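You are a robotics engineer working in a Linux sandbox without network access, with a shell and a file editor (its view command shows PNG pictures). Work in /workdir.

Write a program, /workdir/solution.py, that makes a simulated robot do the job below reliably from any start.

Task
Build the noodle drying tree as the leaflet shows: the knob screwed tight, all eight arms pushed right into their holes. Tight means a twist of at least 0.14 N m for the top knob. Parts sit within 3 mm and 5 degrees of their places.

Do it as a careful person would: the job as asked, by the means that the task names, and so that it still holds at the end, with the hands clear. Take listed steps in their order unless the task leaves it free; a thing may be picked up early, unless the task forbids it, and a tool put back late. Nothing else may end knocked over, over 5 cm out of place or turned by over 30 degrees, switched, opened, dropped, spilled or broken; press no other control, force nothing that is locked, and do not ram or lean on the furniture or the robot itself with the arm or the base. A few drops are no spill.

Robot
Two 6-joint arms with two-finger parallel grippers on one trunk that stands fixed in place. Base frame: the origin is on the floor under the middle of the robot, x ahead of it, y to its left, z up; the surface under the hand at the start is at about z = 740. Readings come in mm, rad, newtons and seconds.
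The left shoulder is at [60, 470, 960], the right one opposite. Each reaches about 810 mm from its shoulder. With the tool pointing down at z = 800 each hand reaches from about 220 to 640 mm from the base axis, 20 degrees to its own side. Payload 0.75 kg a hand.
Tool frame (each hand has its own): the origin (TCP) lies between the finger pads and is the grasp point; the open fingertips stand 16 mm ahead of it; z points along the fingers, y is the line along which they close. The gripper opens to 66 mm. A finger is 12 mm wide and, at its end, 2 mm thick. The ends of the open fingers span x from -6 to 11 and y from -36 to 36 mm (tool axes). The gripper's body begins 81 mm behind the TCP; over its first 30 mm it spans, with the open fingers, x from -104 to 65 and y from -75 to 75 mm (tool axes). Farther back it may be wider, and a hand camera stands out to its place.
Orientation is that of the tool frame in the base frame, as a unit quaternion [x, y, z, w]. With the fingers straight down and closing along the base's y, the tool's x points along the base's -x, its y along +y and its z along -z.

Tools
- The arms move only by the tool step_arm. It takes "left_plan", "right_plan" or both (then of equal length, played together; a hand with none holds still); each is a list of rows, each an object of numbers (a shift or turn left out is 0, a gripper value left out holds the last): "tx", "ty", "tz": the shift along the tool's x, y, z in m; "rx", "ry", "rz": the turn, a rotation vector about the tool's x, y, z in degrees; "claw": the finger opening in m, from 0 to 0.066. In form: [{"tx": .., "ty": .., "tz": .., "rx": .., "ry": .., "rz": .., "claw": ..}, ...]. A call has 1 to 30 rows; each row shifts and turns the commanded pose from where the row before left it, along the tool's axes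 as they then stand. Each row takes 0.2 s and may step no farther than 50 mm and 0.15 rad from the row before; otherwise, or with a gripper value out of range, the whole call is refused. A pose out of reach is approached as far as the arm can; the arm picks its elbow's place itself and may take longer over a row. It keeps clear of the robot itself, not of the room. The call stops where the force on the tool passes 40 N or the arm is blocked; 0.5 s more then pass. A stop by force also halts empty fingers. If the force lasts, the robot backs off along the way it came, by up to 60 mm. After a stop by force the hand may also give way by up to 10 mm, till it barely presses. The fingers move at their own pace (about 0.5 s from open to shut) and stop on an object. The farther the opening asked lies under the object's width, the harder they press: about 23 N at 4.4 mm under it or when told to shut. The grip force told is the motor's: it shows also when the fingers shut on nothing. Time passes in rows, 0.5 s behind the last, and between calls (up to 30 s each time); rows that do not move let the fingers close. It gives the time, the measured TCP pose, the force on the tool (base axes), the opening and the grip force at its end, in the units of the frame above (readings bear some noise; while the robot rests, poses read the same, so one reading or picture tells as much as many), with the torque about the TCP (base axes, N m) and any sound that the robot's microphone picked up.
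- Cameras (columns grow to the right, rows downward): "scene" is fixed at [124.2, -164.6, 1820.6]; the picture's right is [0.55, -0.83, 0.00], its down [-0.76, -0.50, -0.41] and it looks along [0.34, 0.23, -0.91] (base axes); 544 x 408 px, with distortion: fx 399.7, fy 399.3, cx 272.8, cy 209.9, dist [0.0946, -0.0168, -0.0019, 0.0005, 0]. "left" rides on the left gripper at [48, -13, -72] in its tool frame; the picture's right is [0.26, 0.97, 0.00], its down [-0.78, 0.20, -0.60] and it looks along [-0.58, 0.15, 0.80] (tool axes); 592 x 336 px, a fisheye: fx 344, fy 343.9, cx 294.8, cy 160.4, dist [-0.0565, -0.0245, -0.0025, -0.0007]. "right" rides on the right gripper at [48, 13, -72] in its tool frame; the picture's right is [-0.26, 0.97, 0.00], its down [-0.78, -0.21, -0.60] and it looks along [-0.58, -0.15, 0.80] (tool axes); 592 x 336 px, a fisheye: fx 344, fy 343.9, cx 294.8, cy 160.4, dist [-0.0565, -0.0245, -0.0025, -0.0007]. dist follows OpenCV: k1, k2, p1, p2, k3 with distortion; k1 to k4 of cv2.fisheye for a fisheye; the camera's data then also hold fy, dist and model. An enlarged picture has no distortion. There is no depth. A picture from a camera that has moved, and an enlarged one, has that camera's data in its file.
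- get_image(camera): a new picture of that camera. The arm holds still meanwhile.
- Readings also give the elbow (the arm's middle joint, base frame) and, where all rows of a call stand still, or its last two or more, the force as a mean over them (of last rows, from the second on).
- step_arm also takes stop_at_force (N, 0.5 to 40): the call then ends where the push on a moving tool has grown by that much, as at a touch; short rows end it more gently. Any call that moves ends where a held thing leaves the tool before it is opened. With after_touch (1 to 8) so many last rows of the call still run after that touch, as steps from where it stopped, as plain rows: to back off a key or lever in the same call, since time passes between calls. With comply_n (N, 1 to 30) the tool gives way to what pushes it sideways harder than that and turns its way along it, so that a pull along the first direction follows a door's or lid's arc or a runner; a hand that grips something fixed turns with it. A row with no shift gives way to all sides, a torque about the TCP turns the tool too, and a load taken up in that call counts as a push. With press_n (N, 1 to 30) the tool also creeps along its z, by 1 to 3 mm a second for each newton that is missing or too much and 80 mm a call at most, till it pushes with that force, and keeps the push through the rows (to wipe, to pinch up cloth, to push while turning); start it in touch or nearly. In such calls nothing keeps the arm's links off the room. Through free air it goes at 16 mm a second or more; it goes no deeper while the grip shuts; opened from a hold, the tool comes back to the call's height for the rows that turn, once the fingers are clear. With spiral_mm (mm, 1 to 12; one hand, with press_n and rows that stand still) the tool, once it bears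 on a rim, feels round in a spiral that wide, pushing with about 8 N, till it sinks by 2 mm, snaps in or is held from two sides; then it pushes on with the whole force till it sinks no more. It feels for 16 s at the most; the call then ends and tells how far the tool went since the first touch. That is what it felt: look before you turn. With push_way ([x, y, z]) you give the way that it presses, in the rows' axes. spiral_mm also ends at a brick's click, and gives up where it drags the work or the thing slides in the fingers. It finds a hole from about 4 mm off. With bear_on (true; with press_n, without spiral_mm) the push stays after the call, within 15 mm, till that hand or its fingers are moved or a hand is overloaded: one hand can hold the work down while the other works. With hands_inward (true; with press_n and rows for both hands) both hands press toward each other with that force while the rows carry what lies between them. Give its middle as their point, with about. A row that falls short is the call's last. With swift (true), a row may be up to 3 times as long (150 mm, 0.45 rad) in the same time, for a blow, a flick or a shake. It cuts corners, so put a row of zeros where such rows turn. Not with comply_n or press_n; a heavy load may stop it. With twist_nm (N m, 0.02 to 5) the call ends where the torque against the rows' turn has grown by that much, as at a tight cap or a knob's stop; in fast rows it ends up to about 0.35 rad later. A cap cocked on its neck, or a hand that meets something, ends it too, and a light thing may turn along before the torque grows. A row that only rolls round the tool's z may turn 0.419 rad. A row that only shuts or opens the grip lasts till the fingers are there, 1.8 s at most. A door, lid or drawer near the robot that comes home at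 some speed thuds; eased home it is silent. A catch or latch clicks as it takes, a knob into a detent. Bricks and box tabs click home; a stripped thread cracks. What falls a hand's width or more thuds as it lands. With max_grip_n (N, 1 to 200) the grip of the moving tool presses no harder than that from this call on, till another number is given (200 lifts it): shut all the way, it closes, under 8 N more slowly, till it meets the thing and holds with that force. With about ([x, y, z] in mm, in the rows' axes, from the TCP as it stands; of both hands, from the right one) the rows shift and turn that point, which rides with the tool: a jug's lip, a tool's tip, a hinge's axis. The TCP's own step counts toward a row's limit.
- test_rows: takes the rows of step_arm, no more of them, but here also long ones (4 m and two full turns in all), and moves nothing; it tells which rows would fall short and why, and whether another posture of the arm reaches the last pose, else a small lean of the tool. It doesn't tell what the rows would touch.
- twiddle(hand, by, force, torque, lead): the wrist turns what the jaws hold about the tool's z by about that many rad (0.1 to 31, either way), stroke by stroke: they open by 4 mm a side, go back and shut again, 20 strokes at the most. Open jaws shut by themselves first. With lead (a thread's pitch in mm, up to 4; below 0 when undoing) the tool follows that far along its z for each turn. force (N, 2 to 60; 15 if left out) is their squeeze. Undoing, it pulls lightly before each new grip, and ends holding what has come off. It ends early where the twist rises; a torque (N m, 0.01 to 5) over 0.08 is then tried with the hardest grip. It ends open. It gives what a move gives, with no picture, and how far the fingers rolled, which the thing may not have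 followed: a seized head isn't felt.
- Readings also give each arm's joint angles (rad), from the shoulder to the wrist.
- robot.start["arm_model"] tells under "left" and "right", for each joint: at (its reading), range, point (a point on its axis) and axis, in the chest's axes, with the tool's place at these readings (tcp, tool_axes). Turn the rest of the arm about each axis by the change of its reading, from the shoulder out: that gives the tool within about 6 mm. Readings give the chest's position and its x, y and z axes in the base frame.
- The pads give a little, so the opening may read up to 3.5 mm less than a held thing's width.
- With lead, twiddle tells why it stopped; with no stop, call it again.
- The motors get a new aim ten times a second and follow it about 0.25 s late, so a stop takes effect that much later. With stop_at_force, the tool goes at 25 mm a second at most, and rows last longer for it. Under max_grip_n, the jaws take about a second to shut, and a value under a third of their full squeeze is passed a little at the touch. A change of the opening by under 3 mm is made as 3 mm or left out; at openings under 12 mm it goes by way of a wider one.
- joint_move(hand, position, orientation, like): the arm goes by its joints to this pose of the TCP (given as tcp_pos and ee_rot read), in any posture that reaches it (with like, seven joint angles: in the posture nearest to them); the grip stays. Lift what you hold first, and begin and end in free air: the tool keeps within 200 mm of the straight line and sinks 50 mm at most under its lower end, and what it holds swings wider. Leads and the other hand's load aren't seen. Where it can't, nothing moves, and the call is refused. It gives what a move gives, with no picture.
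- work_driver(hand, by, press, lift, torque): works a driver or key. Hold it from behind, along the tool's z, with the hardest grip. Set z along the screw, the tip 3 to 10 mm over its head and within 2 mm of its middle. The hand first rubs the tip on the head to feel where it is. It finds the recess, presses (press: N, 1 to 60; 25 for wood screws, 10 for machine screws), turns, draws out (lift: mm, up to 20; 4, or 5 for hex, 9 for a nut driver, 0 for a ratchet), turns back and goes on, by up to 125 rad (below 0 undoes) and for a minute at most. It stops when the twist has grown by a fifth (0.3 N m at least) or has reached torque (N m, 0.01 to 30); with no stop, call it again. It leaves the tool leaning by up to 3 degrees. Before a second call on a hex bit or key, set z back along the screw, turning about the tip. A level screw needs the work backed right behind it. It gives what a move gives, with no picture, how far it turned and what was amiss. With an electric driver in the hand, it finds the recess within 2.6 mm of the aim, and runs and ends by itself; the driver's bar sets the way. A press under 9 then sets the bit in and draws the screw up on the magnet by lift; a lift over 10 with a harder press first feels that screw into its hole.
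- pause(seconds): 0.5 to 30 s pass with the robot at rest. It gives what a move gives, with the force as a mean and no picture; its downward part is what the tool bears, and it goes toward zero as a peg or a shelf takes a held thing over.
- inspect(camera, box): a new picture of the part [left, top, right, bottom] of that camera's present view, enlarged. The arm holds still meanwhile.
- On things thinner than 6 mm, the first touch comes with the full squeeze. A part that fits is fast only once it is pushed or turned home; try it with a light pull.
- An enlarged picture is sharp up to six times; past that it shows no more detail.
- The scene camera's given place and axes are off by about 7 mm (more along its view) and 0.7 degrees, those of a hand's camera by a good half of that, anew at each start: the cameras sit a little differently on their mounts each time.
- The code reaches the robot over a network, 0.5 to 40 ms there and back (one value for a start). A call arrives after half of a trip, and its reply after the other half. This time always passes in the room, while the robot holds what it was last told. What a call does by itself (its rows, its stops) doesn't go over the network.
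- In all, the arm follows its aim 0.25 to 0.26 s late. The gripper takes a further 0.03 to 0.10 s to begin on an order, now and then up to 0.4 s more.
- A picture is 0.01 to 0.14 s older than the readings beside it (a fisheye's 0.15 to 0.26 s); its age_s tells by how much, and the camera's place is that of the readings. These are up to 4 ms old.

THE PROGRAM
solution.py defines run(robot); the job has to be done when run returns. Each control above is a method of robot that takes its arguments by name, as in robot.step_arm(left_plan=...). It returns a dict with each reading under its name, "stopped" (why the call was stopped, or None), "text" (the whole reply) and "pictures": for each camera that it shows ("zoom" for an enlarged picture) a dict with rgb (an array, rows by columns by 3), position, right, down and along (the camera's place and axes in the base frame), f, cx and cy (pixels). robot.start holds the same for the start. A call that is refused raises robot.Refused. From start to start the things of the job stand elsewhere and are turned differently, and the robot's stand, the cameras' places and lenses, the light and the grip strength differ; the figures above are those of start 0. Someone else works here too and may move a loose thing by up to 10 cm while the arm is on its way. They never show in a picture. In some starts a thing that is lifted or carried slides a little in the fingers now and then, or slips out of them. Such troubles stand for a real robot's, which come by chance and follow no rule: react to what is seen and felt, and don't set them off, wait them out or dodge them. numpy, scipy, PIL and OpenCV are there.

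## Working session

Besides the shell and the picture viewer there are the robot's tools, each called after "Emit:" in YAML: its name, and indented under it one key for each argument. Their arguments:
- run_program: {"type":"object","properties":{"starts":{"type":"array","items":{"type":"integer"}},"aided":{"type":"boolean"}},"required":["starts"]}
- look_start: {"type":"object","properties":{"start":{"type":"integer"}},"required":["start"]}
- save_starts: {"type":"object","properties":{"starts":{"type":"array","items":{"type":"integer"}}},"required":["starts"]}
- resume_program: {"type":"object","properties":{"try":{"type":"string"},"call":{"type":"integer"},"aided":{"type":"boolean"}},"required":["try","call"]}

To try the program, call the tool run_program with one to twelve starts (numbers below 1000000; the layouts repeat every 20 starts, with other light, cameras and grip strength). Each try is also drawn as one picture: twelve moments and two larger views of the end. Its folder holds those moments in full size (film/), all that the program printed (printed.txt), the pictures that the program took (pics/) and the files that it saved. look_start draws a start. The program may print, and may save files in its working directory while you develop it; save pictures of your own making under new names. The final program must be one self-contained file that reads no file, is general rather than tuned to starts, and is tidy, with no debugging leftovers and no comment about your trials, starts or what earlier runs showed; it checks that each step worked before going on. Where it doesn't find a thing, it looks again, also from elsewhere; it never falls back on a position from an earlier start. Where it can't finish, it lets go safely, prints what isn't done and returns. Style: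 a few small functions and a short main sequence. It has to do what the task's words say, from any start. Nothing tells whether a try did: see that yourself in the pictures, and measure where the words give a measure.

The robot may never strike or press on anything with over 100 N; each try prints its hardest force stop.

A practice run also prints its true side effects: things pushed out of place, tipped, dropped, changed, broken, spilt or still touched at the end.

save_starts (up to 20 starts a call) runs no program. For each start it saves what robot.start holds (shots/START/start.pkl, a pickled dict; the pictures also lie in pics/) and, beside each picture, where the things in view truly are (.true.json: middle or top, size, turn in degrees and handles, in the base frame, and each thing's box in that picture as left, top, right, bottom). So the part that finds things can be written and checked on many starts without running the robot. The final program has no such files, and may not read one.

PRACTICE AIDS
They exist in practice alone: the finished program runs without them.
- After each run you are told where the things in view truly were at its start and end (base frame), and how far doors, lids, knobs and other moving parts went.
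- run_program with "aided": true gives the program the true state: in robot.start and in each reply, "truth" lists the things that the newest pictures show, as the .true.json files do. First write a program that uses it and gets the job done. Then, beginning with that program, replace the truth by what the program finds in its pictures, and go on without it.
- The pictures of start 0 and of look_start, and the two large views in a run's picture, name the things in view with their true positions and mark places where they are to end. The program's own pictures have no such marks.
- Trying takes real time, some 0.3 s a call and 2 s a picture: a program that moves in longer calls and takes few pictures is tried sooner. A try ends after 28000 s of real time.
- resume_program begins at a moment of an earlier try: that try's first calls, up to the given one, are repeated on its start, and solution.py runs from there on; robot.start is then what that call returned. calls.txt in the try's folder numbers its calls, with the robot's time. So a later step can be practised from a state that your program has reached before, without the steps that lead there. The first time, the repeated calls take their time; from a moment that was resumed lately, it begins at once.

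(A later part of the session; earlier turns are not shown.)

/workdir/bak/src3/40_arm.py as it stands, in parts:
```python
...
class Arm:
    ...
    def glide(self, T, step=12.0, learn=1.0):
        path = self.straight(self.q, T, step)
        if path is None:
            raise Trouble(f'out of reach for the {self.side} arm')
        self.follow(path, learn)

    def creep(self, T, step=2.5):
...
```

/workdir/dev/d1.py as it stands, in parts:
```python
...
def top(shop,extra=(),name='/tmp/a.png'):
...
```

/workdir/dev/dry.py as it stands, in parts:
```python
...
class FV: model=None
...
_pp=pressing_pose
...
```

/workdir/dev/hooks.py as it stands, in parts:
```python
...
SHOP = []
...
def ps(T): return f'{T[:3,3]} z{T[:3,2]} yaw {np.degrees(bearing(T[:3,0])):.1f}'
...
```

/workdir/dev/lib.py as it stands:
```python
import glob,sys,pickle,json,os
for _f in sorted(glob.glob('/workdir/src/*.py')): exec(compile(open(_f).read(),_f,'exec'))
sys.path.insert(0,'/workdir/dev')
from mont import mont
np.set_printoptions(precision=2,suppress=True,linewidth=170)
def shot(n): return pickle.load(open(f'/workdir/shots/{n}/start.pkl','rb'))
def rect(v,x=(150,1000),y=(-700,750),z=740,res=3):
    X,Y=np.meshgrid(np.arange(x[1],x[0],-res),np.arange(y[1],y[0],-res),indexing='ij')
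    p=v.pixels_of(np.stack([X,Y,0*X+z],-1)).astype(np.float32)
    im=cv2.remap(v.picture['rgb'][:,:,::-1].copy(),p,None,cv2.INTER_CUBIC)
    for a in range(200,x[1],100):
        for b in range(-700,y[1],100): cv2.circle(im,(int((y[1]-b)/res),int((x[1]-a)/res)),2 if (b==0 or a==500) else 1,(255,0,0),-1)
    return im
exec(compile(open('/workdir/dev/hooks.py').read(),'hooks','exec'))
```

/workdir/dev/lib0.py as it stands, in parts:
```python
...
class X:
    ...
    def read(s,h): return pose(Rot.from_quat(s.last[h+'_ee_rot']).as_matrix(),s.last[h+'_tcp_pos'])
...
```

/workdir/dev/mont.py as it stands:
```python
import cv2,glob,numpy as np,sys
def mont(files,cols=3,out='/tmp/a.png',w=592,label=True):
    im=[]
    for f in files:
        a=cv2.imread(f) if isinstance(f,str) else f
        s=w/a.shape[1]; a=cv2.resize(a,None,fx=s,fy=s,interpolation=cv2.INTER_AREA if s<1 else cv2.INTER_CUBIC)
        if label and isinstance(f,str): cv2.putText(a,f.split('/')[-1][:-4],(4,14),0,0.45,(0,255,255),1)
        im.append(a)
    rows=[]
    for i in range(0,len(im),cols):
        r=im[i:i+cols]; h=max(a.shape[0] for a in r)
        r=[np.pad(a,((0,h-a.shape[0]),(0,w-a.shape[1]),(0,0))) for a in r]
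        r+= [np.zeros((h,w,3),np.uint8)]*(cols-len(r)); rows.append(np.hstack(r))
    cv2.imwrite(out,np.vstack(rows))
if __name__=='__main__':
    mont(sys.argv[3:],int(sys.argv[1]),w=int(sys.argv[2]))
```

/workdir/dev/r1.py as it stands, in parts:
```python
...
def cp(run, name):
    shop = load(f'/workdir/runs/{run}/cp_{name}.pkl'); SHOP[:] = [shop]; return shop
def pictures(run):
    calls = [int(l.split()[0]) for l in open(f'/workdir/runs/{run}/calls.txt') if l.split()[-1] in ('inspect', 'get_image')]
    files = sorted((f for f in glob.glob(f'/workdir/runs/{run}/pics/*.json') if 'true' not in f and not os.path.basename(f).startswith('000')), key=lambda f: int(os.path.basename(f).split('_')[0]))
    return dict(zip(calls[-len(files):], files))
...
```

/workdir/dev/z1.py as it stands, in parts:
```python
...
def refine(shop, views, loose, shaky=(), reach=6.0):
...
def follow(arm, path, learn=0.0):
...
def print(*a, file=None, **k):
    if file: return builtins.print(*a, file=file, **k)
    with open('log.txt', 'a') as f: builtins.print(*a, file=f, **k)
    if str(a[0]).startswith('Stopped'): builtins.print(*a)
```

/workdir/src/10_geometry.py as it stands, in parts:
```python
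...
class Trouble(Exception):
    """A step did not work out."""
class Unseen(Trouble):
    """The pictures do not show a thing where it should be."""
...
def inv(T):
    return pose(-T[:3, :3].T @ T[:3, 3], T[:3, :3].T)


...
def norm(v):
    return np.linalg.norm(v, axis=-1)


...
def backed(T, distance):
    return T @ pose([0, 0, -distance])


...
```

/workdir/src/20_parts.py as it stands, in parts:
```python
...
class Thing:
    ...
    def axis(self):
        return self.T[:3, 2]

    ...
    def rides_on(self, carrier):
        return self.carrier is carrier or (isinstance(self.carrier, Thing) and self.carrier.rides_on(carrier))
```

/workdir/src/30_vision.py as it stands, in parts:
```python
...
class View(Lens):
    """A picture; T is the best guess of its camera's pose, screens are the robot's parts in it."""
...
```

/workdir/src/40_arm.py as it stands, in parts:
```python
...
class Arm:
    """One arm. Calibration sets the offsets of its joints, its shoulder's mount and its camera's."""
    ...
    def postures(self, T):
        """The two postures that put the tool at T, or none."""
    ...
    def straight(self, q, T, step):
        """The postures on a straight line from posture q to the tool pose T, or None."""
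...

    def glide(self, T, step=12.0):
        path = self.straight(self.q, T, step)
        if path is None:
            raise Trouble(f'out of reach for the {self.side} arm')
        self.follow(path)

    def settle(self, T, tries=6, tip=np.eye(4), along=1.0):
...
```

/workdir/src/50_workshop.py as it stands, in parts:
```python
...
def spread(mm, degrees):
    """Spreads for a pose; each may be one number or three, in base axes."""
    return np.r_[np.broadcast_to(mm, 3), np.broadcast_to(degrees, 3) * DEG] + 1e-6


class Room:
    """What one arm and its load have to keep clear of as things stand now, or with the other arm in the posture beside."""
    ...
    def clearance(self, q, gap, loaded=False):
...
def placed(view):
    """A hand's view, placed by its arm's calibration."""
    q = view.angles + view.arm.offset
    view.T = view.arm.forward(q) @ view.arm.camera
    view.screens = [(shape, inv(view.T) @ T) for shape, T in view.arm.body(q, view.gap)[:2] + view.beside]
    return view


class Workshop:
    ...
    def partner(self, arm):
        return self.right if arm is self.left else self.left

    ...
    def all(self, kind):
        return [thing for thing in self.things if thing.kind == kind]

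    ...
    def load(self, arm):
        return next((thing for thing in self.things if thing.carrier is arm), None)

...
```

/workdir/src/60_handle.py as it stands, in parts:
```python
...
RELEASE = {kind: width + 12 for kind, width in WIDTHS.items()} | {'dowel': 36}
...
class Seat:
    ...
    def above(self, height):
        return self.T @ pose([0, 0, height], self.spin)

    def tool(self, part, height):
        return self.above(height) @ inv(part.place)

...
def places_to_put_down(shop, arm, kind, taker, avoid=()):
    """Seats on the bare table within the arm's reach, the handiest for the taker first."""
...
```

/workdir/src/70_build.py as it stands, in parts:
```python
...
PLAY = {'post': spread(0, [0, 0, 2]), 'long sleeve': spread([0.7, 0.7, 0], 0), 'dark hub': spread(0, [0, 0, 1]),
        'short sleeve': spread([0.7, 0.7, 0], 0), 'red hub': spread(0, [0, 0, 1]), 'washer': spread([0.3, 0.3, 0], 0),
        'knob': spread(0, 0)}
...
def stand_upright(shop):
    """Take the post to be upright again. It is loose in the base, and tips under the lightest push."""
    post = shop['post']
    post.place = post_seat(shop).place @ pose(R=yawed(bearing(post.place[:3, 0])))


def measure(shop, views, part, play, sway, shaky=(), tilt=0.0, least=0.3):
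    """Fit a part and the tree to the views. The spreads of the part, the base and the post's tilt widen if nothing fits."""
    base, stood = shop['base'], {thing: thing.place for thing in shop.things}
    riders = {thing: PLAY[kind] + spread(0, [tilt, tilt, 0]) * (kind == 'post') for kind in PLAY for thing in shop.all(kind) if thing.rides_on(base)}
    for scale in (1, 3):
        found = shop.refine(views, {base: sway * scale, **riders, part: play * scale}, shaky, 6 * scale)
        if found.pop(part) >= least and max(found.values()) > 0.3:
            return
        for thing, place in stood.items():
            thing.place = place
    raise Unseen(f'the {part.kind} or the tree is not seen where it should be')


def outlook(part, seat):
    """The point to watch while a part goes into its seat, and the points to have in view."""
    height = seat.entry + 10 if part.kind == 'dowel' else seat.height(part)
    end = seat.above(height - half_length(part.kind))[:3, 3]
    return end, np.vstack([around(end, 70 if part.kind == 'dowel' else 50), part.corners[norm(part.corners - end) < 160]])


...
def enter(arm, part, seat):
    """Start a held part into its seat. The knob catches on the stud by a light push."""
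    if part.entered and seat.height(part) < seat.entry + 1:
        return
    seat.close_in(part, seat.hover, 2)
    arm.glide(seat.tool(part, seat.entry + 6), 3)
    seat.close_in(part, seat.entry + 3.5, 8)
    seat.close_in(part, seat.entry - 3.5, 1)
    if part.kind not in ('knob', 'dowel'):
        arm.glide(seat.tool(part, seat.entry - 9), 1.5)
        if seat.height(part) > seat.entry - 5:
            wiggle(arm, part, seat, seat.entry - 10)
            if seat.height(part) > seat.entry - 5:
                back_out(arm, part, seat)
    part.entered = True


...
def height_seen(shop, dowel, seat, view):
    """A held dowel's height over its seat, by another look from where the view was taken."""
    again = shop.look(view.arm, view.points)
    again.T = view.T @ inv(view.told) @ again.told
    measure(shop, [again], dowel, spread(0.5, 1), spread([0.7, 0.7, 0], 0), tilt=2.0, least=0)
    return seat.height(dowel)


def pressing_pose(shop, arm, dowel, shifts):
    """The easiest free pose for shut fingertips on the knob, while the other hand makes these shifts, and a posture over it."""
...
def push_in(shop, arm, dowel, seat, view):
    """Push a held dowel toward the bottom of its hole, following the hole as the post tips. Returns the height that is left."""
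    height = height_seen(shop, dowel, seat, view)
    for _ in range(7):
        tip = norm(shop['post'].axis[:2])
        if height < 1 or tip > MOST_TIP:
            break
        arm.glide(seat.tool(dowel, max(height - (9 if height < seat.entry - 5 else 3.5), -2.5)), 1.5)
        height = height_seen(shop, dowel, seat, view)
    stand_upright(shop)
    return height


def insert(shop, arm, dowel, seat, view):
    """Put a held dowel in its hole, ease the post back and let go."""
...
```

```bash
cd /workdir; cat dev/dry.py; sed -n 186,242p runs/050_start25/log.txt | cut -c1-200
```

```text
# kinematic dry run of the build on the surveyed layouts
import os; os.environ['OPENBLAS_NUM_THREADS']='1'
exec(open('/workdir/dev/r1.py').read())
LOG=[]; V=int(os.environ.get('V',0))
def log(s):
    LOG.append(s)
    if V: sys.stdout.write(s+'\n')
Arm.q=property(lambda a:a._q); Arm.gap=property(lambda a:a._gap)
def _follow(a,path,learn=1.0):
    shop=SHOP[0]; shop.moves+=1; shop.rows+=len(path)
    if len(path)>0 and shop.check:
        room=Room(shop,a,[t for t in shop.things if level_span(t.at,a.forward(path[-1])[:3,3])<80 and abs(t.at[2]-a.forward(path[-1])[2,3])<80 and t.kind in KIT or level_span(t.at,a.T[:3,3])<80 and abs(t.at[2]-a.T[2,3])<80 and t.kind in KIT])
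        c=min(room.clearance(q,a.gap) for q in list(path[::3])+[path[-1]])
        if c<0.5: log(f'!clear {a.side} {c:.1f} in {[f.name for f in traceback.extract_stack()[-5:-1]]}')
    a._q=path[-1]
Arm.follow=_follow
def _swing(a,q): a._q=q; SHOP[0].swings+=1
Arm.swing=_swing; Arm.relax=lambda a:None
def _roll(a,to,step=0.4,**o):
    a._q=np.r_[a._q[:5],to]; a.command=a._q
    if o: SHOP[0].strokes+=1; return SHOP[0].strokes>6
Arm.roll=_roll
def _gap(a,g,**o):
    if g==0 and traceback.extract_stack()[-2].name!='steadying':
        t=min((t for t in SHOP[0].things if t.kind in KIT),key=lambda t:t.shape.distance(apply(inv(t.T),[a.T[:3,3]+5*a.T[:3,2]])))
        g=WIDTHS[t.kind]-1.5
    a._gap=min(g,66)
Arm.set_gap=_gap; Arm.play=lambda a,rows,**o:None
Arm.reading=lambda a,n:np.array([0,0,0.3])
class FV: model=None
def tighten(arm,knob): return True
def likeliest(shop,views,part,poses,play,reach=6): part.T=poses[1 if part.kind=='dowel' else -1 if part.kind=='knob' and not part.carrier.kind=='x' and SHOP[0].strokes==0 else 0]; return 1
def _look(shop,arm,points=None):
    v=FV(); v.arm=arm; v.T=v.told=arm.T@arm.camera; shop.looks+=1
    if points is not None: Lens(arm.picture).window(apply(inv(v.T),points))
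    return v
Workshop.look=_look
Workshop.refine=lambda shop,views,loose,shaky=(),reach=6.0:{t:1.0 for t in loose}
def spot(shop,views,kind,poses,least):
    t=Thing(kind,poses[0]); shop.things.append(t); return t
def guesses(*a): return []
def survey(shop): return True
_take,_put,_hand,_ws=take,put_down,hand_over,work_spot
def take(shop,arm,part,grip,opening):
    log(f'take {part.kind} {arm.side} lean {np.degrees(np.arccos(-grip[2,2])):.0f} h {grip[2,3]:.0f} open {opening} cpu {time.process_time():.0f}'); shop.takes.append(arm.side[0]+part.kind[:2]); return _take(shop,arm,part,grip,opening)
def work_spot(shop):
    r=_ws(shop); s=r[0]+shop['base'].at; log(f'spot {shop["base"].at} -> {s} L {level_span(s,shop.left.shoulder):.0f} R {level_span(s,shop.right.shoulder):.0f} {[t.kind for t in r[1]]}'); return r
_pp=pressing_pose
def pressing_pose(shop,arm,shifts):
    T,q=_pp(shop,arm,shifts); shop.takes.append(f'({np.degrees(np.arccos(-T[2,2])):.0f}/{np.degrees(wrap(bearing(T[:3,2])-bearing(T[:3,3]-arm.shoulder))):.0f}/{strain(q):.1f})'); return T,q
_rec=recover
def recover(shop,*a):
    tb=traceback.extract_tb(sys.exc_info()[2]); log('!  at '+'>'.join(f.name for f in tb[1:]))
    if os.environ.get('STOP'): raise Hopeless('stop')
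    _rec(shop,*a)
_see=see_in_hub
def see_in_hub(shop,arm,dowel,seat):
    _see(shop,arm,dowel,seat); dowel.seen=getattr(dowel,'seen',0)+1
    if dowel.seen==2 and os.environ.get('REPAIR'): dowel.T=backed(dowel.T,-4)
def one(n):
    global print
    LOG.clear(); t0=time.process_time()
    shop=load(f'/tmp/sur{n}.pkl')[0]; SHOP[:]=[shop]
    shop.moves=shop.rows=shop.looks=shop.swings=shop.strokes=0; shop.check=True; shop.takes=[]
    for a in shop.left,shop.right: a._q=a.rest.copy(); a._gap=66.
    for t in shop.things: t.entered=False; t.attempts=0
    D=np.mean([t.at for t in shop.all('dowel')],0)-shop['base'].at; th=load(f'/tmp/sur{n}.pkl')[5]; D-=np.mean([t.at for t in th if t.kind=='dowel'],0)-[t.at for t in th if t.kind=='base'][0]
    if norm(D)>8: LOG.append(f'!dowels off {D}')
    if n==17: shop['washer'].T=lifted(shop['washer'].T,7.7)
    if os.environ.get('PRE'): exec(os.environ['PRE'])
    _print=print; print=lambda *a,**k: (LOG.append('!'+str(a[0])), V and _print(*a,**k))
    try:
        for step in build(shop): log('done '+step)
        clear_hands(shop)
    except Exception as e:
        LOG.append('!!'+(repr(e) if isinstance(e,Hopeless) else traceback.format_exc()))
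    print=_print
    dump(shop,f'/tmp/dry{n}.pkl')
    import collections
    bad=collections.Counter(l for l in LOG if l[0]=='!')
    return f'{n}: cpu {time.process_time()-t0:.0f} moves {shop.moves} looks {shop.looks} swings {shop.swings} {" ".join(shop.takes)} last: {[l for l in LOG if l[:4]=="done"][-1:]}\n   '+[l for l in LOG+['spot'] if l[:4]=='spot'][0]+''.join(f'\n   {c}x {l}' for l,c in bad.items())
if __name__=='__main__': pmap(one,[int(a) for a in sys.argv[1:]] or range(20))
       fit take dowel 0.88 d [-0.02  0.49 -0.1 ] [ 0.   -0.   -0.05]
     gap 7.8 miss [-0.    0.   -0.84] [-0.23 -0.38 -0.14]
       fit sight base 0.83 d [-1.64 -0.23  0.44] [-0.   -0.   -0.05] | dowel 0.91 d [-0.93  0.32 -0.03] [ 0.07 -0.24  0.33]
       fit height_seen base 0.78 d [-0.24  0.28  0.  ] [-0.  0.  0.] | dowel 0.88 d [-0.    0.34 -0.27] [ 0.04 -0.14  0.09]
[1101 t1992 c120]   height 9.3 off [0.09 1.06] tilt [0.43 0.23] TRUE h 17.7 dz -1.0 hub [376.0, -71.0, 948.0] y62.0 dowel y16.0 t61
       fit height_seen base 0.78 d [-0.03 -0.07  0.  ] [0. 0. 0.] | dowel 0.87 d [ 0.06 -0.08  0.11] [ 0.   -0.02  0.07]
[1104 t1996 c121]   height 5.6 off [-0.03  2.09] tilt [-0.04 -0.  ] TRUE h 18.4 dz -1.0 hub [371.0, -73.0, 949.0] y62.0 dowel y15.0 t61
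       fit height_seen base 0.73 d [-0.12 -0.14  0.  ] [0. 0. 0.] | dowel 0.88 d [ 0.05 -0.16  0.17] [ 0.01 -0.04 -0.03]
[1107 t2000 c121]   height 0.8 off [-1.58  0.24] tilt [ 0.26 -0.56] TRUE h 17.9 dz 1.0 hub [367.0, -75.0, 948.0] y62.0 dowel y13.0 t61
       fit height_seen base 0.70 d [-0.15 -0.    0.  ] [0. 0. 0.] | dowel 0.86 d [-0.25  0.34 -0.51] [ 0.05 -0.18 -0.65]
[1110 t2004 c121]   height 1.0 off [-1.63 -0.79] tilt [ 0.54 -0.78] TRUE h 18.7 dz 1.0 hub [367.0, -75.0, 948.0] y62.0 dowel y12.0 t62
       fit height_seen base 0.71 d [-0.04 -0.05  0.  ] [0. 0. 0.] | dowel 0.87 d [-0.04  0.03 -0.06] [ 0.12 -0.46 -0.56]
[1113 t2008 c122]   height 0.3 off [-0.1  -1.41] tilt [ 0.35 -0.78] TRUE h 18.9 dz 0.0 hub [366.0, -76.0, 948.0] y62.0 dowel y12.0 t63
       fit see_in_hub base 0.73 d [ 0.34  0.8  -0.11] [ 0.    0.   -0.55] | dowel 0.12 d [-1.03  4.07  0.98] [ 0.33 -0.72  2.82]
       fit see_in_hub base 0.74 d [-0.68  0.49 -0.14] [ 0.    0.   -0.53] | dowel 0.26 d [-3.53 11.2  -0.39] [-1.14  4.19  6.99]
Trying again: the dowel or the tree is not seen where it should be.
     at counted>mount>is_seated>see_in_hub>measure>measure
       fit locate_base base 0.81 d [2.   0.03 0.4 ] [ 0.03 -0.28 -0.1 ]
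[1132 t2039 c124] base [382.91 -68.64 756.4 ] z[-0. -0.  1.] yaw 62.2  | TRUE base [383.0, -70.0, 756.0] y-118.0 t0 [740.0, 772.0]
       fit locate dowel 0.89 d [0.36 0.94 0.09] [ 0.01 -0.21  0.18]
[1136 t2045 c124] locate dowel [ 515.79 -391.83  762.66] z[1.   0.03 0.  ] yaw -88.0  | TRUE dowel [513.0, -394.0, 762.0] y1.0 t0 [758.0, 767.0]
[1136 t2045 c124] take dowel right lean 90 h 24 open 25 at [ 515.79 -391.83  762.66]
       fit take dowel 0.90 d [-0.02  0.7  -0.05] [ 0.   -0.   -0.04]
     gap 7.8 miss [1.19 0.   0.65] [ 0.07 -0.26 -0.1 ]
       fit sight base 0.82 d [-1.58 -0.08 -0.02] [-0.    0.    0.01] | dowel 0.88 d [-1.37  0.21  0.16] [ 0.07 -0.25  0.23]
       fit height_seen base 0.81 d [ 0.23 -0.16  0.  ] [-0.  0.  0.] | dowel 0.88 d [-0.01  0.19 -0.13] [ 0.04 -0.12  0.07]
[1174 t2104 c126]   height 18.4 off [4.3  0.31] tilt [-1.83 -0.7 ] TRUE h 18.0 dz -1.0 hub [377.0, -72.0, 948.0] y62.0 dowel y16.0 t61
       fit height_seen base 0.74 d [-0.07 -0.13  0.  ] [0. 0. 0.] | dowel 0.86 d [-0.01  0.03  0.04] [ 0.03 -0.09  0.01]
[1177 t2108 c126]   height 18.4 off [ 2.74 -0.65] tilt [-2.94 -1.1 ] TRUE h 17.7 dz 1.0 hub [373.0, -73.0, 949.0] y62.0 dowel y15.0 t61
       fit height_seen base 0.72 d [0.09 0.1  0.  ] [0. 0. 0.] | dowel 0.87 d [0.06 0.02 0.03] [ 0.01 -0.05  0.08]
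[1180 t2112 c127]   height 18.3 off [ 1.9  -0.36] tilt [-3.63 -1.41] TRUE h 18.7 dz 3.0 hub [370.0, -74.0, 949.0] y62.0 dowel y15.0 t61
Trying again: the dowel did not go in.
     at counted>mount>seat_part>push_in>back_out
       fit locate_base base 0.67 d [ 1.47  0.51 -0.17] [ 0.35 -0.43  0.16]
[1188 t2130 c128] base [383.05 -68.4  756.22] z[-0. -0.  1.] yaw 62.3  | TRUE base [383.0, -70.0, 756.0] y-118.0 t0 [740.0, 772.0]
       fit sight base 0.83 d [-1.76 -0.49 -0.5 ] [ 0.   -0.   -0.04] | dowel 0.89 d [-0.39  0.17 -0.44] [-0.1   0.52 -0.47]
       fit height_seen base 0.79 d [ 0.35 -0.27  0.  ] [ 0.  0. -0.] | dowel 0.85 d [ 0.35 -0.19  0.29] [ 0.05 -0.16  0.33]
[1214 t2177 c129]   height 18.1 off [ 3.29 -0.05] tilt [-1.94 -0.74] TRUE h 18.0 dz -1.0 hub [376.0, -72.0, 948.0] y62.0 dowel y17.0 t61
       fit height_seen base 0.77 d [ 0.01 -0.    0.  ] [0. 0. 0.] | dowel 0.87 d [ 0.03  0.08 -0.04] [ 0.04 -0.13 -0.  ]
[1217 t2180 c129]   height 18.4 off [ 2.12 -0.07] tilt [-2.74 -1.28] TRUE h 18.0 dz 1.0 hub [373.0, -73.0, 949.0] y62.0 dowel y16.0 t61
       fit height_seen base 0.73 d [0.02 0.07 0.  ] [0. 0. 0.] | dowel 0.86 d [ 0.02  0.01 -0.05] [ 0.04 -0.1  -0.08]
[1220 t2184 c130]   height 18.5 off [1.08 0.02] tilt [-3.29 -1.59] TRUE h 17.7 dz 3.0 hub [372.0, -74.0, 949.0] y62.0 dowel y16.0 t61
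Trying again: the dowel did not go in.
     at counted>mount>seat_part>push_in>back_out
       fit locate_base base 0.68 d [ 1.43  0.44 -0.03] [ 0.34 -0.51  0.01]
[1228 t2202 c131] base [383.08 -68.65 755.69] z[-0. -0.  1.] yaw 62.3  | TRUE base [383.0, -70.0, 756.0] y-118.0 t0 [740.0, 772.0]
       fit sight base 0.81 d [-2.   -0.09  0.16] [ 0.    0.   -0.05] | dowel 0.89 d [-0.77  1.04 -0.93] [ 0.28 -0.92 -2.4 ]
       fit height_seen base 0.81 d [0.16 0.01 0.  ] [ 0. -0.  0.] | dowel 0.86 d [0.22 0.1  0.09] [ 0.11 -0.33  0.22]
[1256 t2251 c132]   height 18.2 off [ 3.91 -0.57] tilt [-2.24 -0.88] TRUE h 18.0 dz 0.0 hub [375.0, -72.0, 948.0] y62.0 dowel y17.0 t60
       fit height_seen base 0.77 d [-0.07  0.02  0.  ] [0. 0. 0.] | dowel 0.86 d [ 0.02 -0.11  0.17] [ 0.   -0.02  0.03]
[1259 t2255 c133]   height 18.6 off [ 2.74 -0.63] tilt [-3.19 -1.31] TRUE h 18.0 dz 1.0 hub [372.0, -73.0, 949.0] y62.0 dowel y17.0 t60
       fit height_seen base 0.75 d [-0.08  0.05  0.  ] [ 0. -0.  0.] | dowel 0.85 d [-0.11  0.24 -0.15] [ 0.01 -0.03 -0.04]
[1262 t2259 c133]   height 18.7 off [ 1.91 -0.41] tilt [-3.91 -1.7 ] TRUE h 17.7 dz 4.0 hub [369.0, -74.0, 949.0] y62.0 dowel y17.0 t60
Trying again: the dowel did not go in.
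     at counted>mount>seat_part>push_in>back_out
       fit locate_base base 0.69 d [ 2.2   0.23 -0.02] [ 0.35 -0.5   0.08]
[1269 t2274 c133] base [383.29 -68.44 755.82] z[-0. -0.  1.] yaw 62.3  | TRUE base [383.0, -70.0, 756.0] y-118.0 t0 [740.0, 772.0]
```

```bash
cd /workdir; ls runs/050_start25/dbg | awk -F_ '$1>1080 && $1<1230' | tr '\n' ' '; python3 dev/mont.py 3 500 runs/050_start25/dbg/116*_[01]_sight.jpg runs/050_start25/dbg/1174_0* runs/050_start25/dbg/1180_0* runs/050_start25/dbg/1101_0* runs/050_start25/dbg/1113_0*
```

```text
1092_0_sight.jpg 1092_1_sight.jpg 1092_2_sight.jpg 1101_0_height_seen.jpg 1104_0_height_seen.jpg 1107_0_height_seen.jpg 1110_0_height_seen.jpg 1113_0_height_seen.jpg 1128_0_see_in_hub.jpg 1128_1_see_in_hub.jpg 1132_0_locate_base.jpg 1136_0_locate.jpg 1141_0_take.jpg 1164_0_sight.jpg 1164_1_sight.jpg 1164_2_sight.jpg 1174_0_height_seen.jpg 1177_0_height_seen.jpg 1180_0_height_seen.jpg 1188_0_locate_base.jpg 1206_0_sight.jpg 1206_1_sight.jpg 1206_2_sight.jpg 1214_0_height_seen.jpg 1217_0_height_seen.jpg 1220_0_height_seen.jpg 1228_0_locate_base.jpg 
```

View /tmp/a.png

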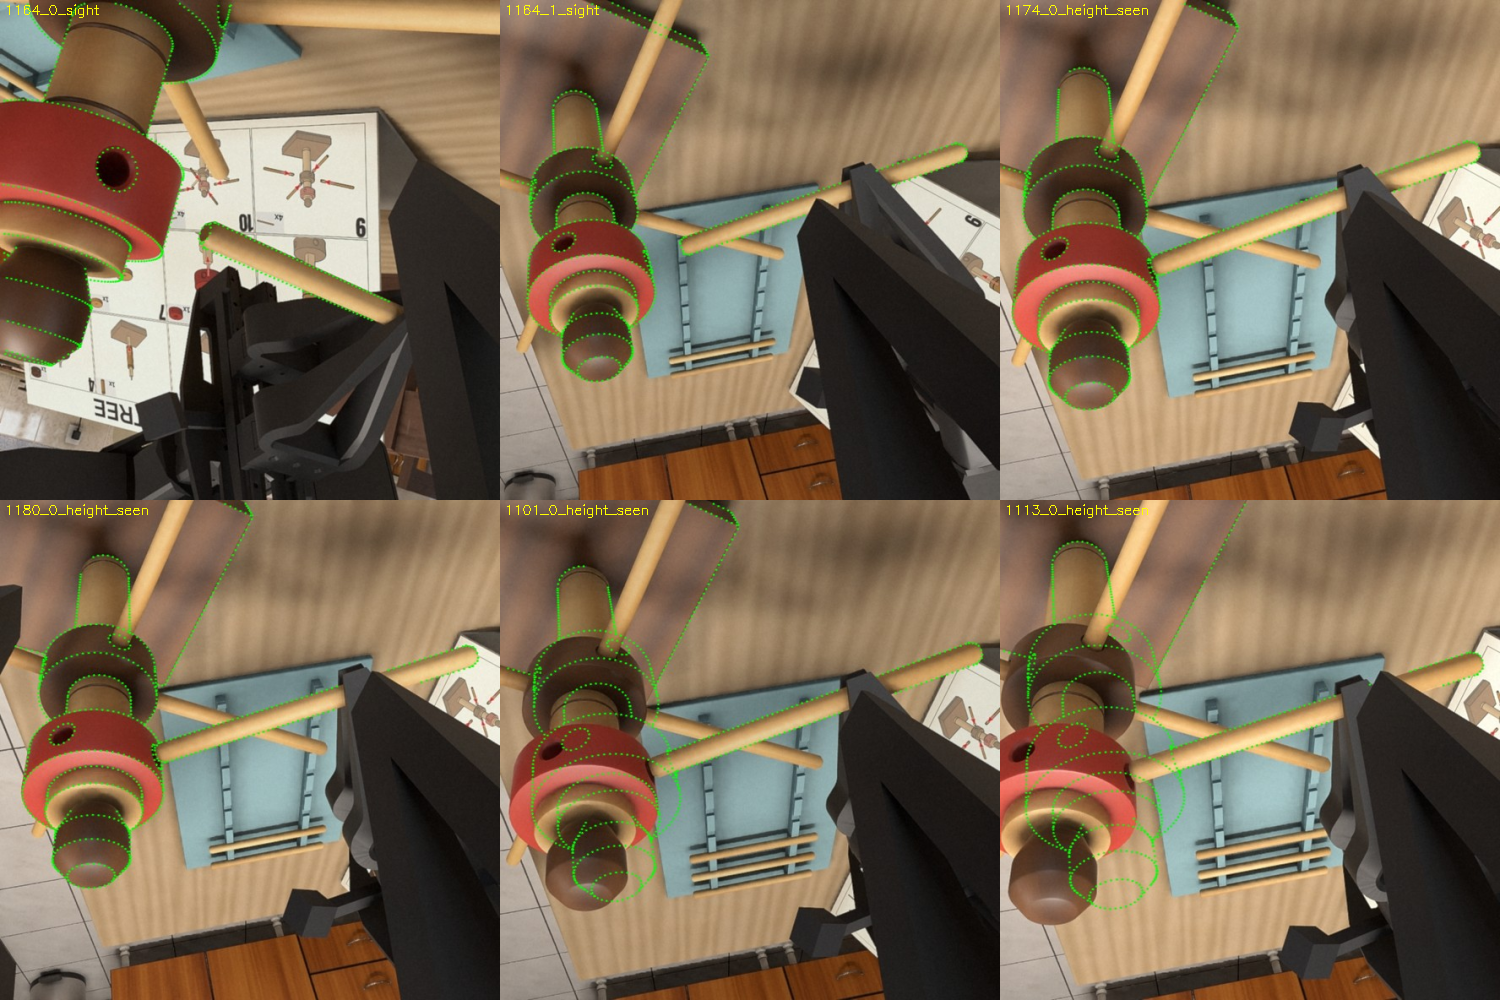

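```bash
cd /workdir; cat > /tmp/v.py <<'EOF'
exec(open('/workdir/dev/r1.py').read())
run='050_start25'; P=pictures(run); print([n for n in P if 1150<n<1225])
def crop(f,c,r=45,k=4.2):
    im=cv2.imread(f); s=im.shape[0]/500; x,y=int(c[0]*s),int(c[1]*s); r=int(r*s)
    return cv2.resize(im[y-r:y+r,x-r:x+r],(380,380),interpolation=cv2.INTER_CUBIC)
D=f'runs/{run}/dbg/'
raw=lambda n:P[n][:-4]+'png'
a=[crop(D+'1164_0_sight.jpg',(118,170)),crop(D+'1164_0_sight.jpg',(215,240)),crop(D+'1164_1_sight.jpg',(165,255)),crop(D+'1174_0_height_seen.jpg',(160,268))]
b=[crop(raw(n),c) for n,c in ((1174,(160,268)),(1177,(160,262)),(1180,(160,252)),(1101,(160,268)))]
cv2.imwrite('/tmp/a.png',np.vstack([np.hstack(a),np.hstack(b)]))
EOF
python3 /tmp/v.py; awk '$1>=1164 && $1<=1180' runs/050_start25/moves.txt | cut -c1-190
```

```text
[1162, 1166, 1168, 1178, 1181, 1184, 1192, 1204, 1208, 1210, 1218, 1221, 1224]
1165 r enter>close_in>settle len 5.2 miss [ 0.3 -0.7 -1.6] 0.4 dq [ 0.01 -0.06  0.21  0.34 -0.16 -0.  ] F [-14.7  -6.8  -3.3] gap 7.8
1166 r enter>close_in>settle len 1.6 miss [ 0.2 -0.6 -1.1] 0.4 dq [-0.01 -0.04  0.04  0.44 -0.07 -0.09] F [-5.1 -2.4 -1.6] gap 7.8
1167 r seat_part>enter>glide len 11.0 miss [ 1.8 -0.2 -2. ] 0.3 dq [ 0.08  0.27 -0.17  0.04 -0.25 -0.01] F [26.9 12.4 -2.1] gap 7.8
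1168 r enter>close_in>settle len 3.9 miss [ 0.2 -0.7  0.2] 0.1 dq [ 0.07  0.02 -0.1   0.1   0.18 -0.11] F [-8.3 -3.8 -2.9] gap 7.8
1169 r enter>close_in>settle len 0.9 miss [ 0.8 -0.   2.3] 0.1 dq [ 0.02  0.   -0.48  0.16  0.18 -0.49] F [-12.7  -6.4  -2.4] gap 7.8
1170 r enter>close_in>settle len 1.8 miss [ 0.4 -0.4 -0.6] 0.2 dq [ 0.02 -0.1   0.22  0.13 -0.23  0.05] F [13.7  6.8  1.3] gap 7.8
1171 r enter>close_in>settle len 7.9 miss [ 1.3  0.7 -2. ] 0.2 dq [-0.02  0.34 -0.29  0.01 -0.23 -0.06] F [24.7 11.2 -2.8] gap 7.8
1172 r seat_part>push_in>glide len 5.7 miss [ 0.4  0.3 -1.1] 0.1 dq [ 0.01  0.22 -0.15 -0.13 -0.01  0.06] F [24.3 10.8 -2.2] gap 7.8
1175 r seat_part>push_in>glide len 7.2 miss [ 1.2 -0.4 -0.9] 0.6 dq [ 0.08 -0.02  0.26 -0.17 -0.38 -0.18] F [25.3 10.6 -2.7] gap 7.8
1178 r seat_part>push_in>glide len 6.0 miss [ 2.7 -0.3 -0.6] 0.8 dq [ 0.13  0.02  0.16 -0.26 -0.65 -0.12] F [25.4  9.8 -3.4] gap 7.8Traceback (most recent call last):
  File "/tmp/v.py", line 9, in <module>
    b=[crop(raw(n),c) for n,c in ((1174,(160,268)),(1177,(160,262)),(1180,(160,252)),(1101,(160,268)))]
            ~~~^^^
  File "/tmp/v.py", line 7, in <lambda>
    raw=lambda n:P[n][:-4]+'png'
                 ~^^^
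KeyError: 1174
```

View /tmp/a.png

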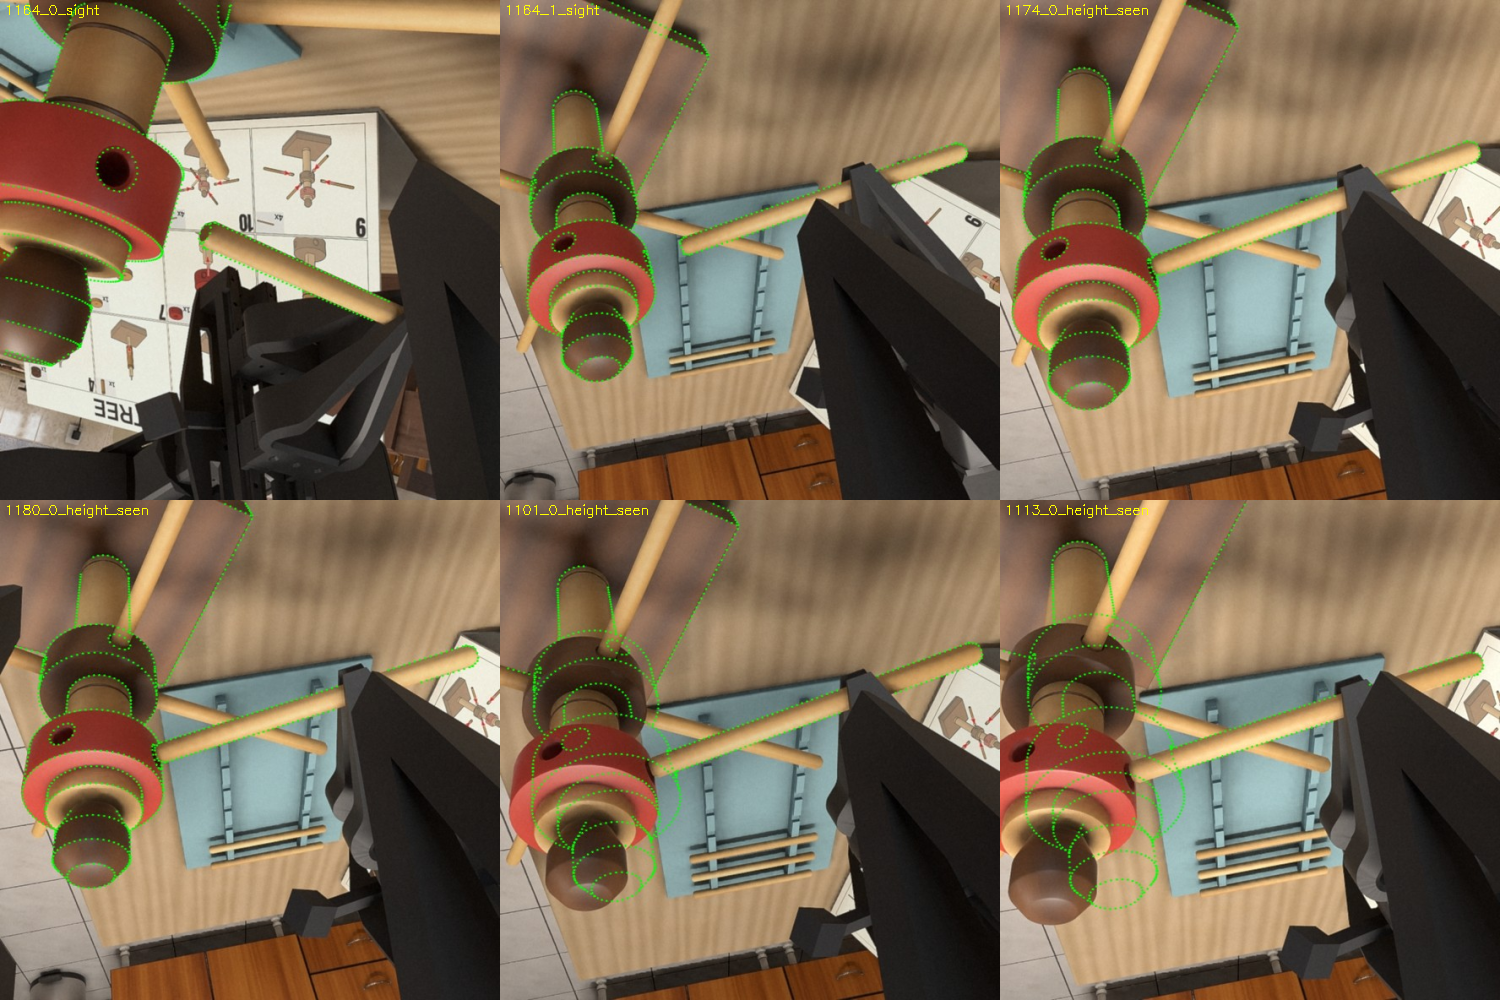

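```bash
cd /workdir; cat > /tmp/v.py <<'EOF'
import re,glob,numpy as np
np.set_printoptions(precision=2,suppress=True,linewidth=170)
rows=[]
for f in sorted(glob.glob('runs/050_start*/moves.txt')):
    L=[l for l in open(f)]
    for i,l in enumerate(L):
        if 'enter>glide' in l and 'gap 7.' in l or 'enter>glide' in l and 'gap 8.' in l:
            j=i
            while j+1<len(L) and 'enter>close_in' in L[j+1]: j+=1
            if j==i or 'push_in' not in L[j+1]: continue
            g=lambda s:np.array(re.search(r'miss \[(.*?)\]',s)[1].split(),float)
            d=lambda s:np.array(re.search(r'dq \[(.*?)\]',s)[1].split(),float)
            rows.append((f[13:20],l.split()[1],j-i,g(l),g(L[j-1]),g(L[j]),g(L[j+1]),d(l),d(L[j])))
for r in rows[:0]: print(r)
A=np.array([r[3] for r in rows]);B=np.array([r[4] for r in rows]);C=np.array([r[5] for r in rows]);D=np.array([r[6] for r in rows])
print(len(rows),'rms glide',A.std(0),A.mean(0),'\nbefore',B.std(0),B.mean(0),'\nentry',C.std(0),C.mean(0),'\nnext',D.std(0),D.mean(0))
print('corr z glide/entry',np.corrcoef(A[:,2],C[:,2])[0,1],'before/entry',np.corrcoef(B[:,2],C[:,2])[0,1],'entry/next',np.corrcoef(D[:,2],C[:,2])[0,1])
QA=np.array([r[7] for r in rows]);QC=np.array([r[8] for r in rows])
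print('dq std glide',QA.std(0),'entry',QC.std(0),'corr',np.array([np.corrcoef(QA[:,k],QC[:,k])[0,1] for k in range(6)]))
print(np.c_[A[:,2],B[:,2],C[:,2],D[:,2]].T)
EOF
python3 /tmp/v.py
```

```text
49 rms glide [0.87 0.82 1.33] [ 0.49  0.02 -0.53] 
before [0.4  0.36 0.32] [ 0.12 -0.16  0.07] 
entry [0.76 0.77 0.9 ] [ 0.03  0.17 -0.19] 
next [0.95 0.75 0.72] [0.04 0.25 0.17]
corr z glide/entry 0.45252213640751215 before/entry 0.22879933821356443 entry/next 0.3384224679370616
dq std glide [0.09 0.26 0.38 0.27 0.26 0.27] entry [0.08 0.1  0.22 0.16 0.22 0.27] corr [0.07 0.44 0.3  0.4  0.21 0.03]
[[-0.8  0.   0.1 -0.5 -0.3 -0.1  0.7  0.4 -1.8  0.2  1.5 -0.3 -1.4 -2.  -1.9 -1.5  0.6 -1.1 -0.2 -0.1 -2.8  0.8 -0.9 -3.  -4.4 -2.1 -2.8 -0.5  2.   1.3 -1.8  1.5 -1.
   2.  -0.3 -2.   0.3 -0.2 -0.8  0.  -2.  -0.6  0.5 -1.2 -0.4 -0.9  1.4  0.3  0.2]
 [-0.1  0.3 -0.   0.3  1.1  0.1  0.8  0.1  0.1  0.3  0.   0.1  0.3 -0.6 -0.3 -0.3  0.5  0.1 -0.5 -0.1  0.8 -0.3  0.1 -0.2  0.2  0.5 -0.3 -0.1 -0.1 -0.2  0.2 -0.   0.2
   0.1  0.2  0.4 -0.2 -0.1 -0.1  0.  -0.2  0.2  0.3 -0.2  0.1  0.2  0.2 -0.3 -0.1]
 [-0.1  0.1 -0.4  0.  -0.5  0.2  0.3  0.1 -0.3  0.2 -0.4  0.4 -2.6 -2.  -2.4 -2.4  0.9  0.6 -0.3 -0.7  0.2  0.6 -1.4 -0.5  0.4 -0.5 -1.9  0.6  0.7  0.5 -0.9 -0.2  0.2
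   0.5  0.8 -0.8 -0.1 -0.3  0.4  0.1  0.3  0.1  0.3 -1.8  0.4 -0.1  0.8  0.7  1. ]
 [-0.1 -0.8  0.4  0.9  0.7  0.5  0.9  1.3 -0.7  0.6  0.1  0.6 -0.6 -1.1 -0.7 -0.8  0.1 -0.7 -0.  -0.1 -0.4  2.1  0.7 -0.2  0.6 -1.  -0.4 -0.6  1.1  0.9  0.2 -0.5  1.
   0.4  0.2 -0.6  0.8  0.8 -0.   0.2 -0.4  0.3 -0.8  1.4  0.1  0.8  1.3 -0.4  0.4]]
```

```bash
cd /workdir; cat >> dev/r1.py <<'EOF'
_PICS = {}
def view2(run, n, shop):
    """The view taken at my call count n, matched by its camera data."""
    if run not in _PICS: _PICS[run] = [(f, json.load(open(f))) for f in sorted(glob.glob(f'/workdir/runs/{run}/pics/*.json')) if 'true' not in f]
    m = load(f'/workdir/runs/{run}/views/{n:04d}.pkl')
    same = [k for k in sorted(int(f[-8:-4]) for f in glob.glob(f'/workdir/runs/{run}/views/*.pkl')) if (lambda o: o['position'] == m['position'] and o['f'] == m['f'])(load(f'/workdir/runs/{run}/views/{k:04d}.pkl')) ] if False else None
    hits = [(f, p) for f, p in _PICS[run] if 'position' in p and norm(np.subtract(p['position'], m['position'])) < 0.02 and abs(p['f'] - m['f']) < 0.02]
    hits.sort(key=lambda h: int(os.path.basename(h[0]).split('_')[0]))
    earlier = sum(1 for k in range(n - 40, n) if os.path.exists(g := f'/workdir/runs/{run}/views/{k:04d}.pkl') and (o := load(g))['position'] == m['position'] and o['f'] == m['f'])
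    f, pic = hits[min(earlier, len(hits) - 1)]; pic = dict(pic); pic['rgb'] = np.array(Image.open(f[:-4] + 'png').convert('RGB')); v = View(pic)
    v.arm = getattr(shop, m['side']); v.angles, v.gap, v.beside, v.then = m['angles'], m['gap'], m['beside'], m['things']
    v.poses = {t: t.T @ inv(t.place) for t in shop.things}
    return placed(v)
def as_then(shop, v):
    """Put the things where they were believed to be when the view was taken."""
    for t, (k, T) in zip(shop.things, v.then):
        assert t.kind == k
    order = sorted(zip(shop.things, v.then), key=lambda p: sum(p[0].rides_on(o) for o in shop.things))
    for t, (k, T) in order:
        if isinstance(t.carrier, Arm): t.carrier = None
        t.T = T
EOF
sed -i '/same = \[k for k in sorted/d' dev/r1.py
cat > /tmp/v.py <<'EOF'
exec(open('/workdir/dev/r1.py').read())
run='050_start25'
cs=sorted(int(f.split('_c')[-1][:-4]) for f in glob.glob(f'runs/{run}/cp_c*.pkl'))
for n in (1101,1174):
  for reach in (6,9,14):
    shop=cp(run,'c%d'%max(c for c in cs if c<n)); dowel=shop.load(shop.right)
    v=view2(run,n,shop); as_then(shop,v); base=shop['base']
    riders = {thing: PLAY[kind] + spread(0, [2, 2, 0]) * (kind == 'post') for kind in PLAY for thing in shop.all(kind)}
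    f=shop.refine([v],{base:spread([.7,.7,0],0),**riders,dowel:spread(.5,1)},[v],reach)
    print(n,reach,{t.kind:round(float(s),2) for t,s in f.items()},np.degrees(shop['post'].axis[:2]))
EOF
python3 /tmp/v.py
```

```text
1101 6 {'base': 0.78, 'post': 0.0, 'long sleeve': 0.42, 'dark hub': 0.14, 'short sleeve': 0.15, 'red hub': 0.1, 'washer': 0.16, 'knob': 0.1, 'dowel': 0.88} [-0.19  0.72]
1101 9 {'base': 0.78, 'post': 0.0, 'long sleeve': 0.73, 'dark hub': 0.49, 'short sleeve': 0.68, 'red hub': 0.53, 'washer': 0.6, 'knob': 0.59, 'dowel': 0.85} [-2.25 -0.64]
1101 14 {'base': 0.78, 'post': 0.0, 'long sleeve': 0.73, 'dark hub': 0.49, 'short sleeve': 0.68, 'red hub': 0.53, 'washer': 0.61, 'knob': 0.59, 'dowel': 0.85} [-2.25 -0.64]
1174 6 {'base': 0.81, 'post': 0.0, 'long sleeve': 0.76, 'dark hub': 0.65, 'short sleeve': 0.72, 'red hub': 0.56, 'washer': 0.59, 'knob': 0.6, 'dowel': 0.87} [-1.94 -0.68]
1174 9 {'base': 0.81, 'post': 0.0, 'long sleeve': 0.76, 'dark hub': 0.65, 'short sleeve': 0.72, 'red hub': 0.56, 'washer': 0.58, 'knob': 0.6, 'dowel': 0.87} [-1.94 -0.68]
1174 14 {'base': 0.81, 'post': 0.0, 'long sleeve': 0.76, 'dark hub': 0.65, 'short sleeve': 0.72, 'red hub': 0.56, 'washer': 0.59, 'knob': 0.6, 'dowel': 0.87} [-1.94 -0.68]
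```

```bash
cd /workdir; cat > /tmp/ed.py <<'EOF'
import sys
sys.path.insert(0,'dev'); from sub import sub
s = open('src/70_build.py').read()
a = s.index('def measure('); b = s.index('def outlook(')
s = s[:a] + '''def tree_play(shop, sway, tilt):
    """The spreads of the base and of what it carries, with the post tipping by that many degrees."""
    riders = [thing for kind in PLAY for thing in shop.all(kind) if thing.rides_on(shop['base'])]
    return {shop['base']: sway} | {thing: PLAY[thing.kind] + spread(0, [tilt, tilt, 0]) * (thing.kind == 'post') for thing in riders}


def measure(shop, views, part, play, sway, shaky=(), tilt=0.0):
    """Fit a part and the tree to the views. The spreads widen if nothing fits."""
    stood = {thing: thing.place for thing in shop.things}
    for scale in (1, 3):
        found = shop.refine(views, tree_play(shop, sway * scale, tilt * scale) | {part: play * scale}, shaky, 6 * scale)
        if found.pop(part) > 0.3 and max(found.values()) > 0.3:
            return
        for thing, place in stood.items():
            thing.place = place
    raise Unseen(f'the {part.kind} or the tree is not seen where it should be')


''' + s[b:]
open('src/70_build.py','w').write(s)
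sub('70', '''    measure(shop, [again], dowel, spread(0.5, 1), spread([0.7, 0.7, 0], 0), tilt=2.0, least=0)
''', '''    found = shop.refine([again], tree_play(shop, spread([0.7, 0.7, 0], 0), 2) | {dowel: spread(0.5, 1)}, reach=10)
    if max(found[thing] for thing in (seat.anchor, shop['red hub'], shop['knob'])) < 0.3:
        stand_upright(shop)
        raise Trouble('the top of the tree is not seen where it should be')
''')
sub('70', "max(height - (9 if height < seat.entry - 5 else 3.5), -2.5)", "max(height - (7 if height < seat.entry - 3 else 3.5), -2.5)")
sub('70', "arm.glide(seat.tool(part, seat.entry + 6), 3)", "arm.glide(seat.tool(part, seat.entry + 6), 3, learn=0.6)")
sub('40', "def glide(self, T, step=12.0):", "def glide(self, T, step=12.0, learn=0.0):")
sub('40', "        self.follow(path)\n", "        self.follow(path, learn)\n")
sub('dev/dry.py', "def pressing_pose(shop,arm,shifts):\n    T,q=_pp(shop,arm,shifts)", "def pressing_pose(shop,arm,*a):\n    T,q=_pp(shop,arm,*a)")
sub('dev/dry.py', "v=FV(); v.arm=arm;", "v=FV(); v.arm=arm; v.points=points;")
sub('dev/dry.py', "Arm.q=property(lambda a:a._q); Arm.gap=property(lambda a:a._gap)", """_Q,_G=Arm.q,Arm.gap
def real(run,c):
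    shop=load(f'/workdir/runs/{run}/cp_{c}.pkl'); SHOP[:]=[shop]
    shop.moves=shop.rows=shop.looks=shop.swings=shop.strokes=0; shop.check=True; shop.takes=[]
    for a in shop.left,shop.right: a._q=_Q.fget(a); a._gap=float(a.readings[a.side+'_finger_gap'])
    return shop
Arm.q=property(lambda a:a._q); Arm.gap=property(lambda a:a._gap)""")
sub('dev/dry.py', "Arm.reading=lambda a,n:np.array([0,0,0.3])", "_R=Arm.reading; Arm.reading=lambda a,n:np.array([0,0,0.3]) if n=='moment' else _R(a,n)")
EOF
python3 /tmp/ed.py; cat > /tmp/v.py <<'EOF'
exec(open('/workdir/dev/d1.py').read())
def diag(run, c):
    shop=real(run,c)
    arm=next(a for a in (shop.left,shop.right) if shop.load(a)); part=shop.load(arm)
    print(run, arm.side, part.kind, ps(part.place))
    seats=places_to_put_down(shop,arm,part.kind,arm); print(len(seats))
    room=Room(shop,arm,beside=shop.partner(arm).rest); grip=inv(part.place)
    for seat in seats[:6]+seats[-3:]:
        P=seat.postures(arm,grip); out=[]
        for _,seat.spin,q in P[:16]:
            down=arm.straight(q,seat.above(0)@grip,25); back=down and arm.straight(down[-1],backed(seat.above(0)@grip,45),25)
            out.append(None if not back else int(min(room.clearance(p,RELEASE[part.kind]) for p in [q]+down+back)))
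        print(seat.T[:3,3],len(P),out)
    return top(shop)[150:700,50:1250]
a=diag('050_start23','c231'); b=diag('050_start25','c1269')
cv2.imwrite('/tmp/a.png',np.vstack([a,b]))
EOF
python3 /tmp/v.py
```

```text
050_start23 left post [-36.75   0.31 -13.22] z[-0.93  0.02 -0.37] yaw 168.8
9
[680. 550. 747.] 5 [-12, -13, -12, -12, -13]
[680. 280. 747.] 4 [-12, -13, -13, None]
[680. 220. 747.] 2 [-12, None]
[680. 550. 753.] 6 [-6, -7, -58, -6, -6, -7]
[680. 280. 753.] 4 [-6, -7, -7, None]
[680. 220. 753.] 2 [-6, None]
[680. 550. 759.] 6 [0, -1, -52, 0, 0, -1]
[680. 280. 759.] 5 [0, -1, -1, -4, None]
[680. 220. 759.] 3 [-1, 0, None]
050_start25 right dowel [24.68  0.3   8.78] z[-1.    0.01 -0.04] yaw 176.9
0
```

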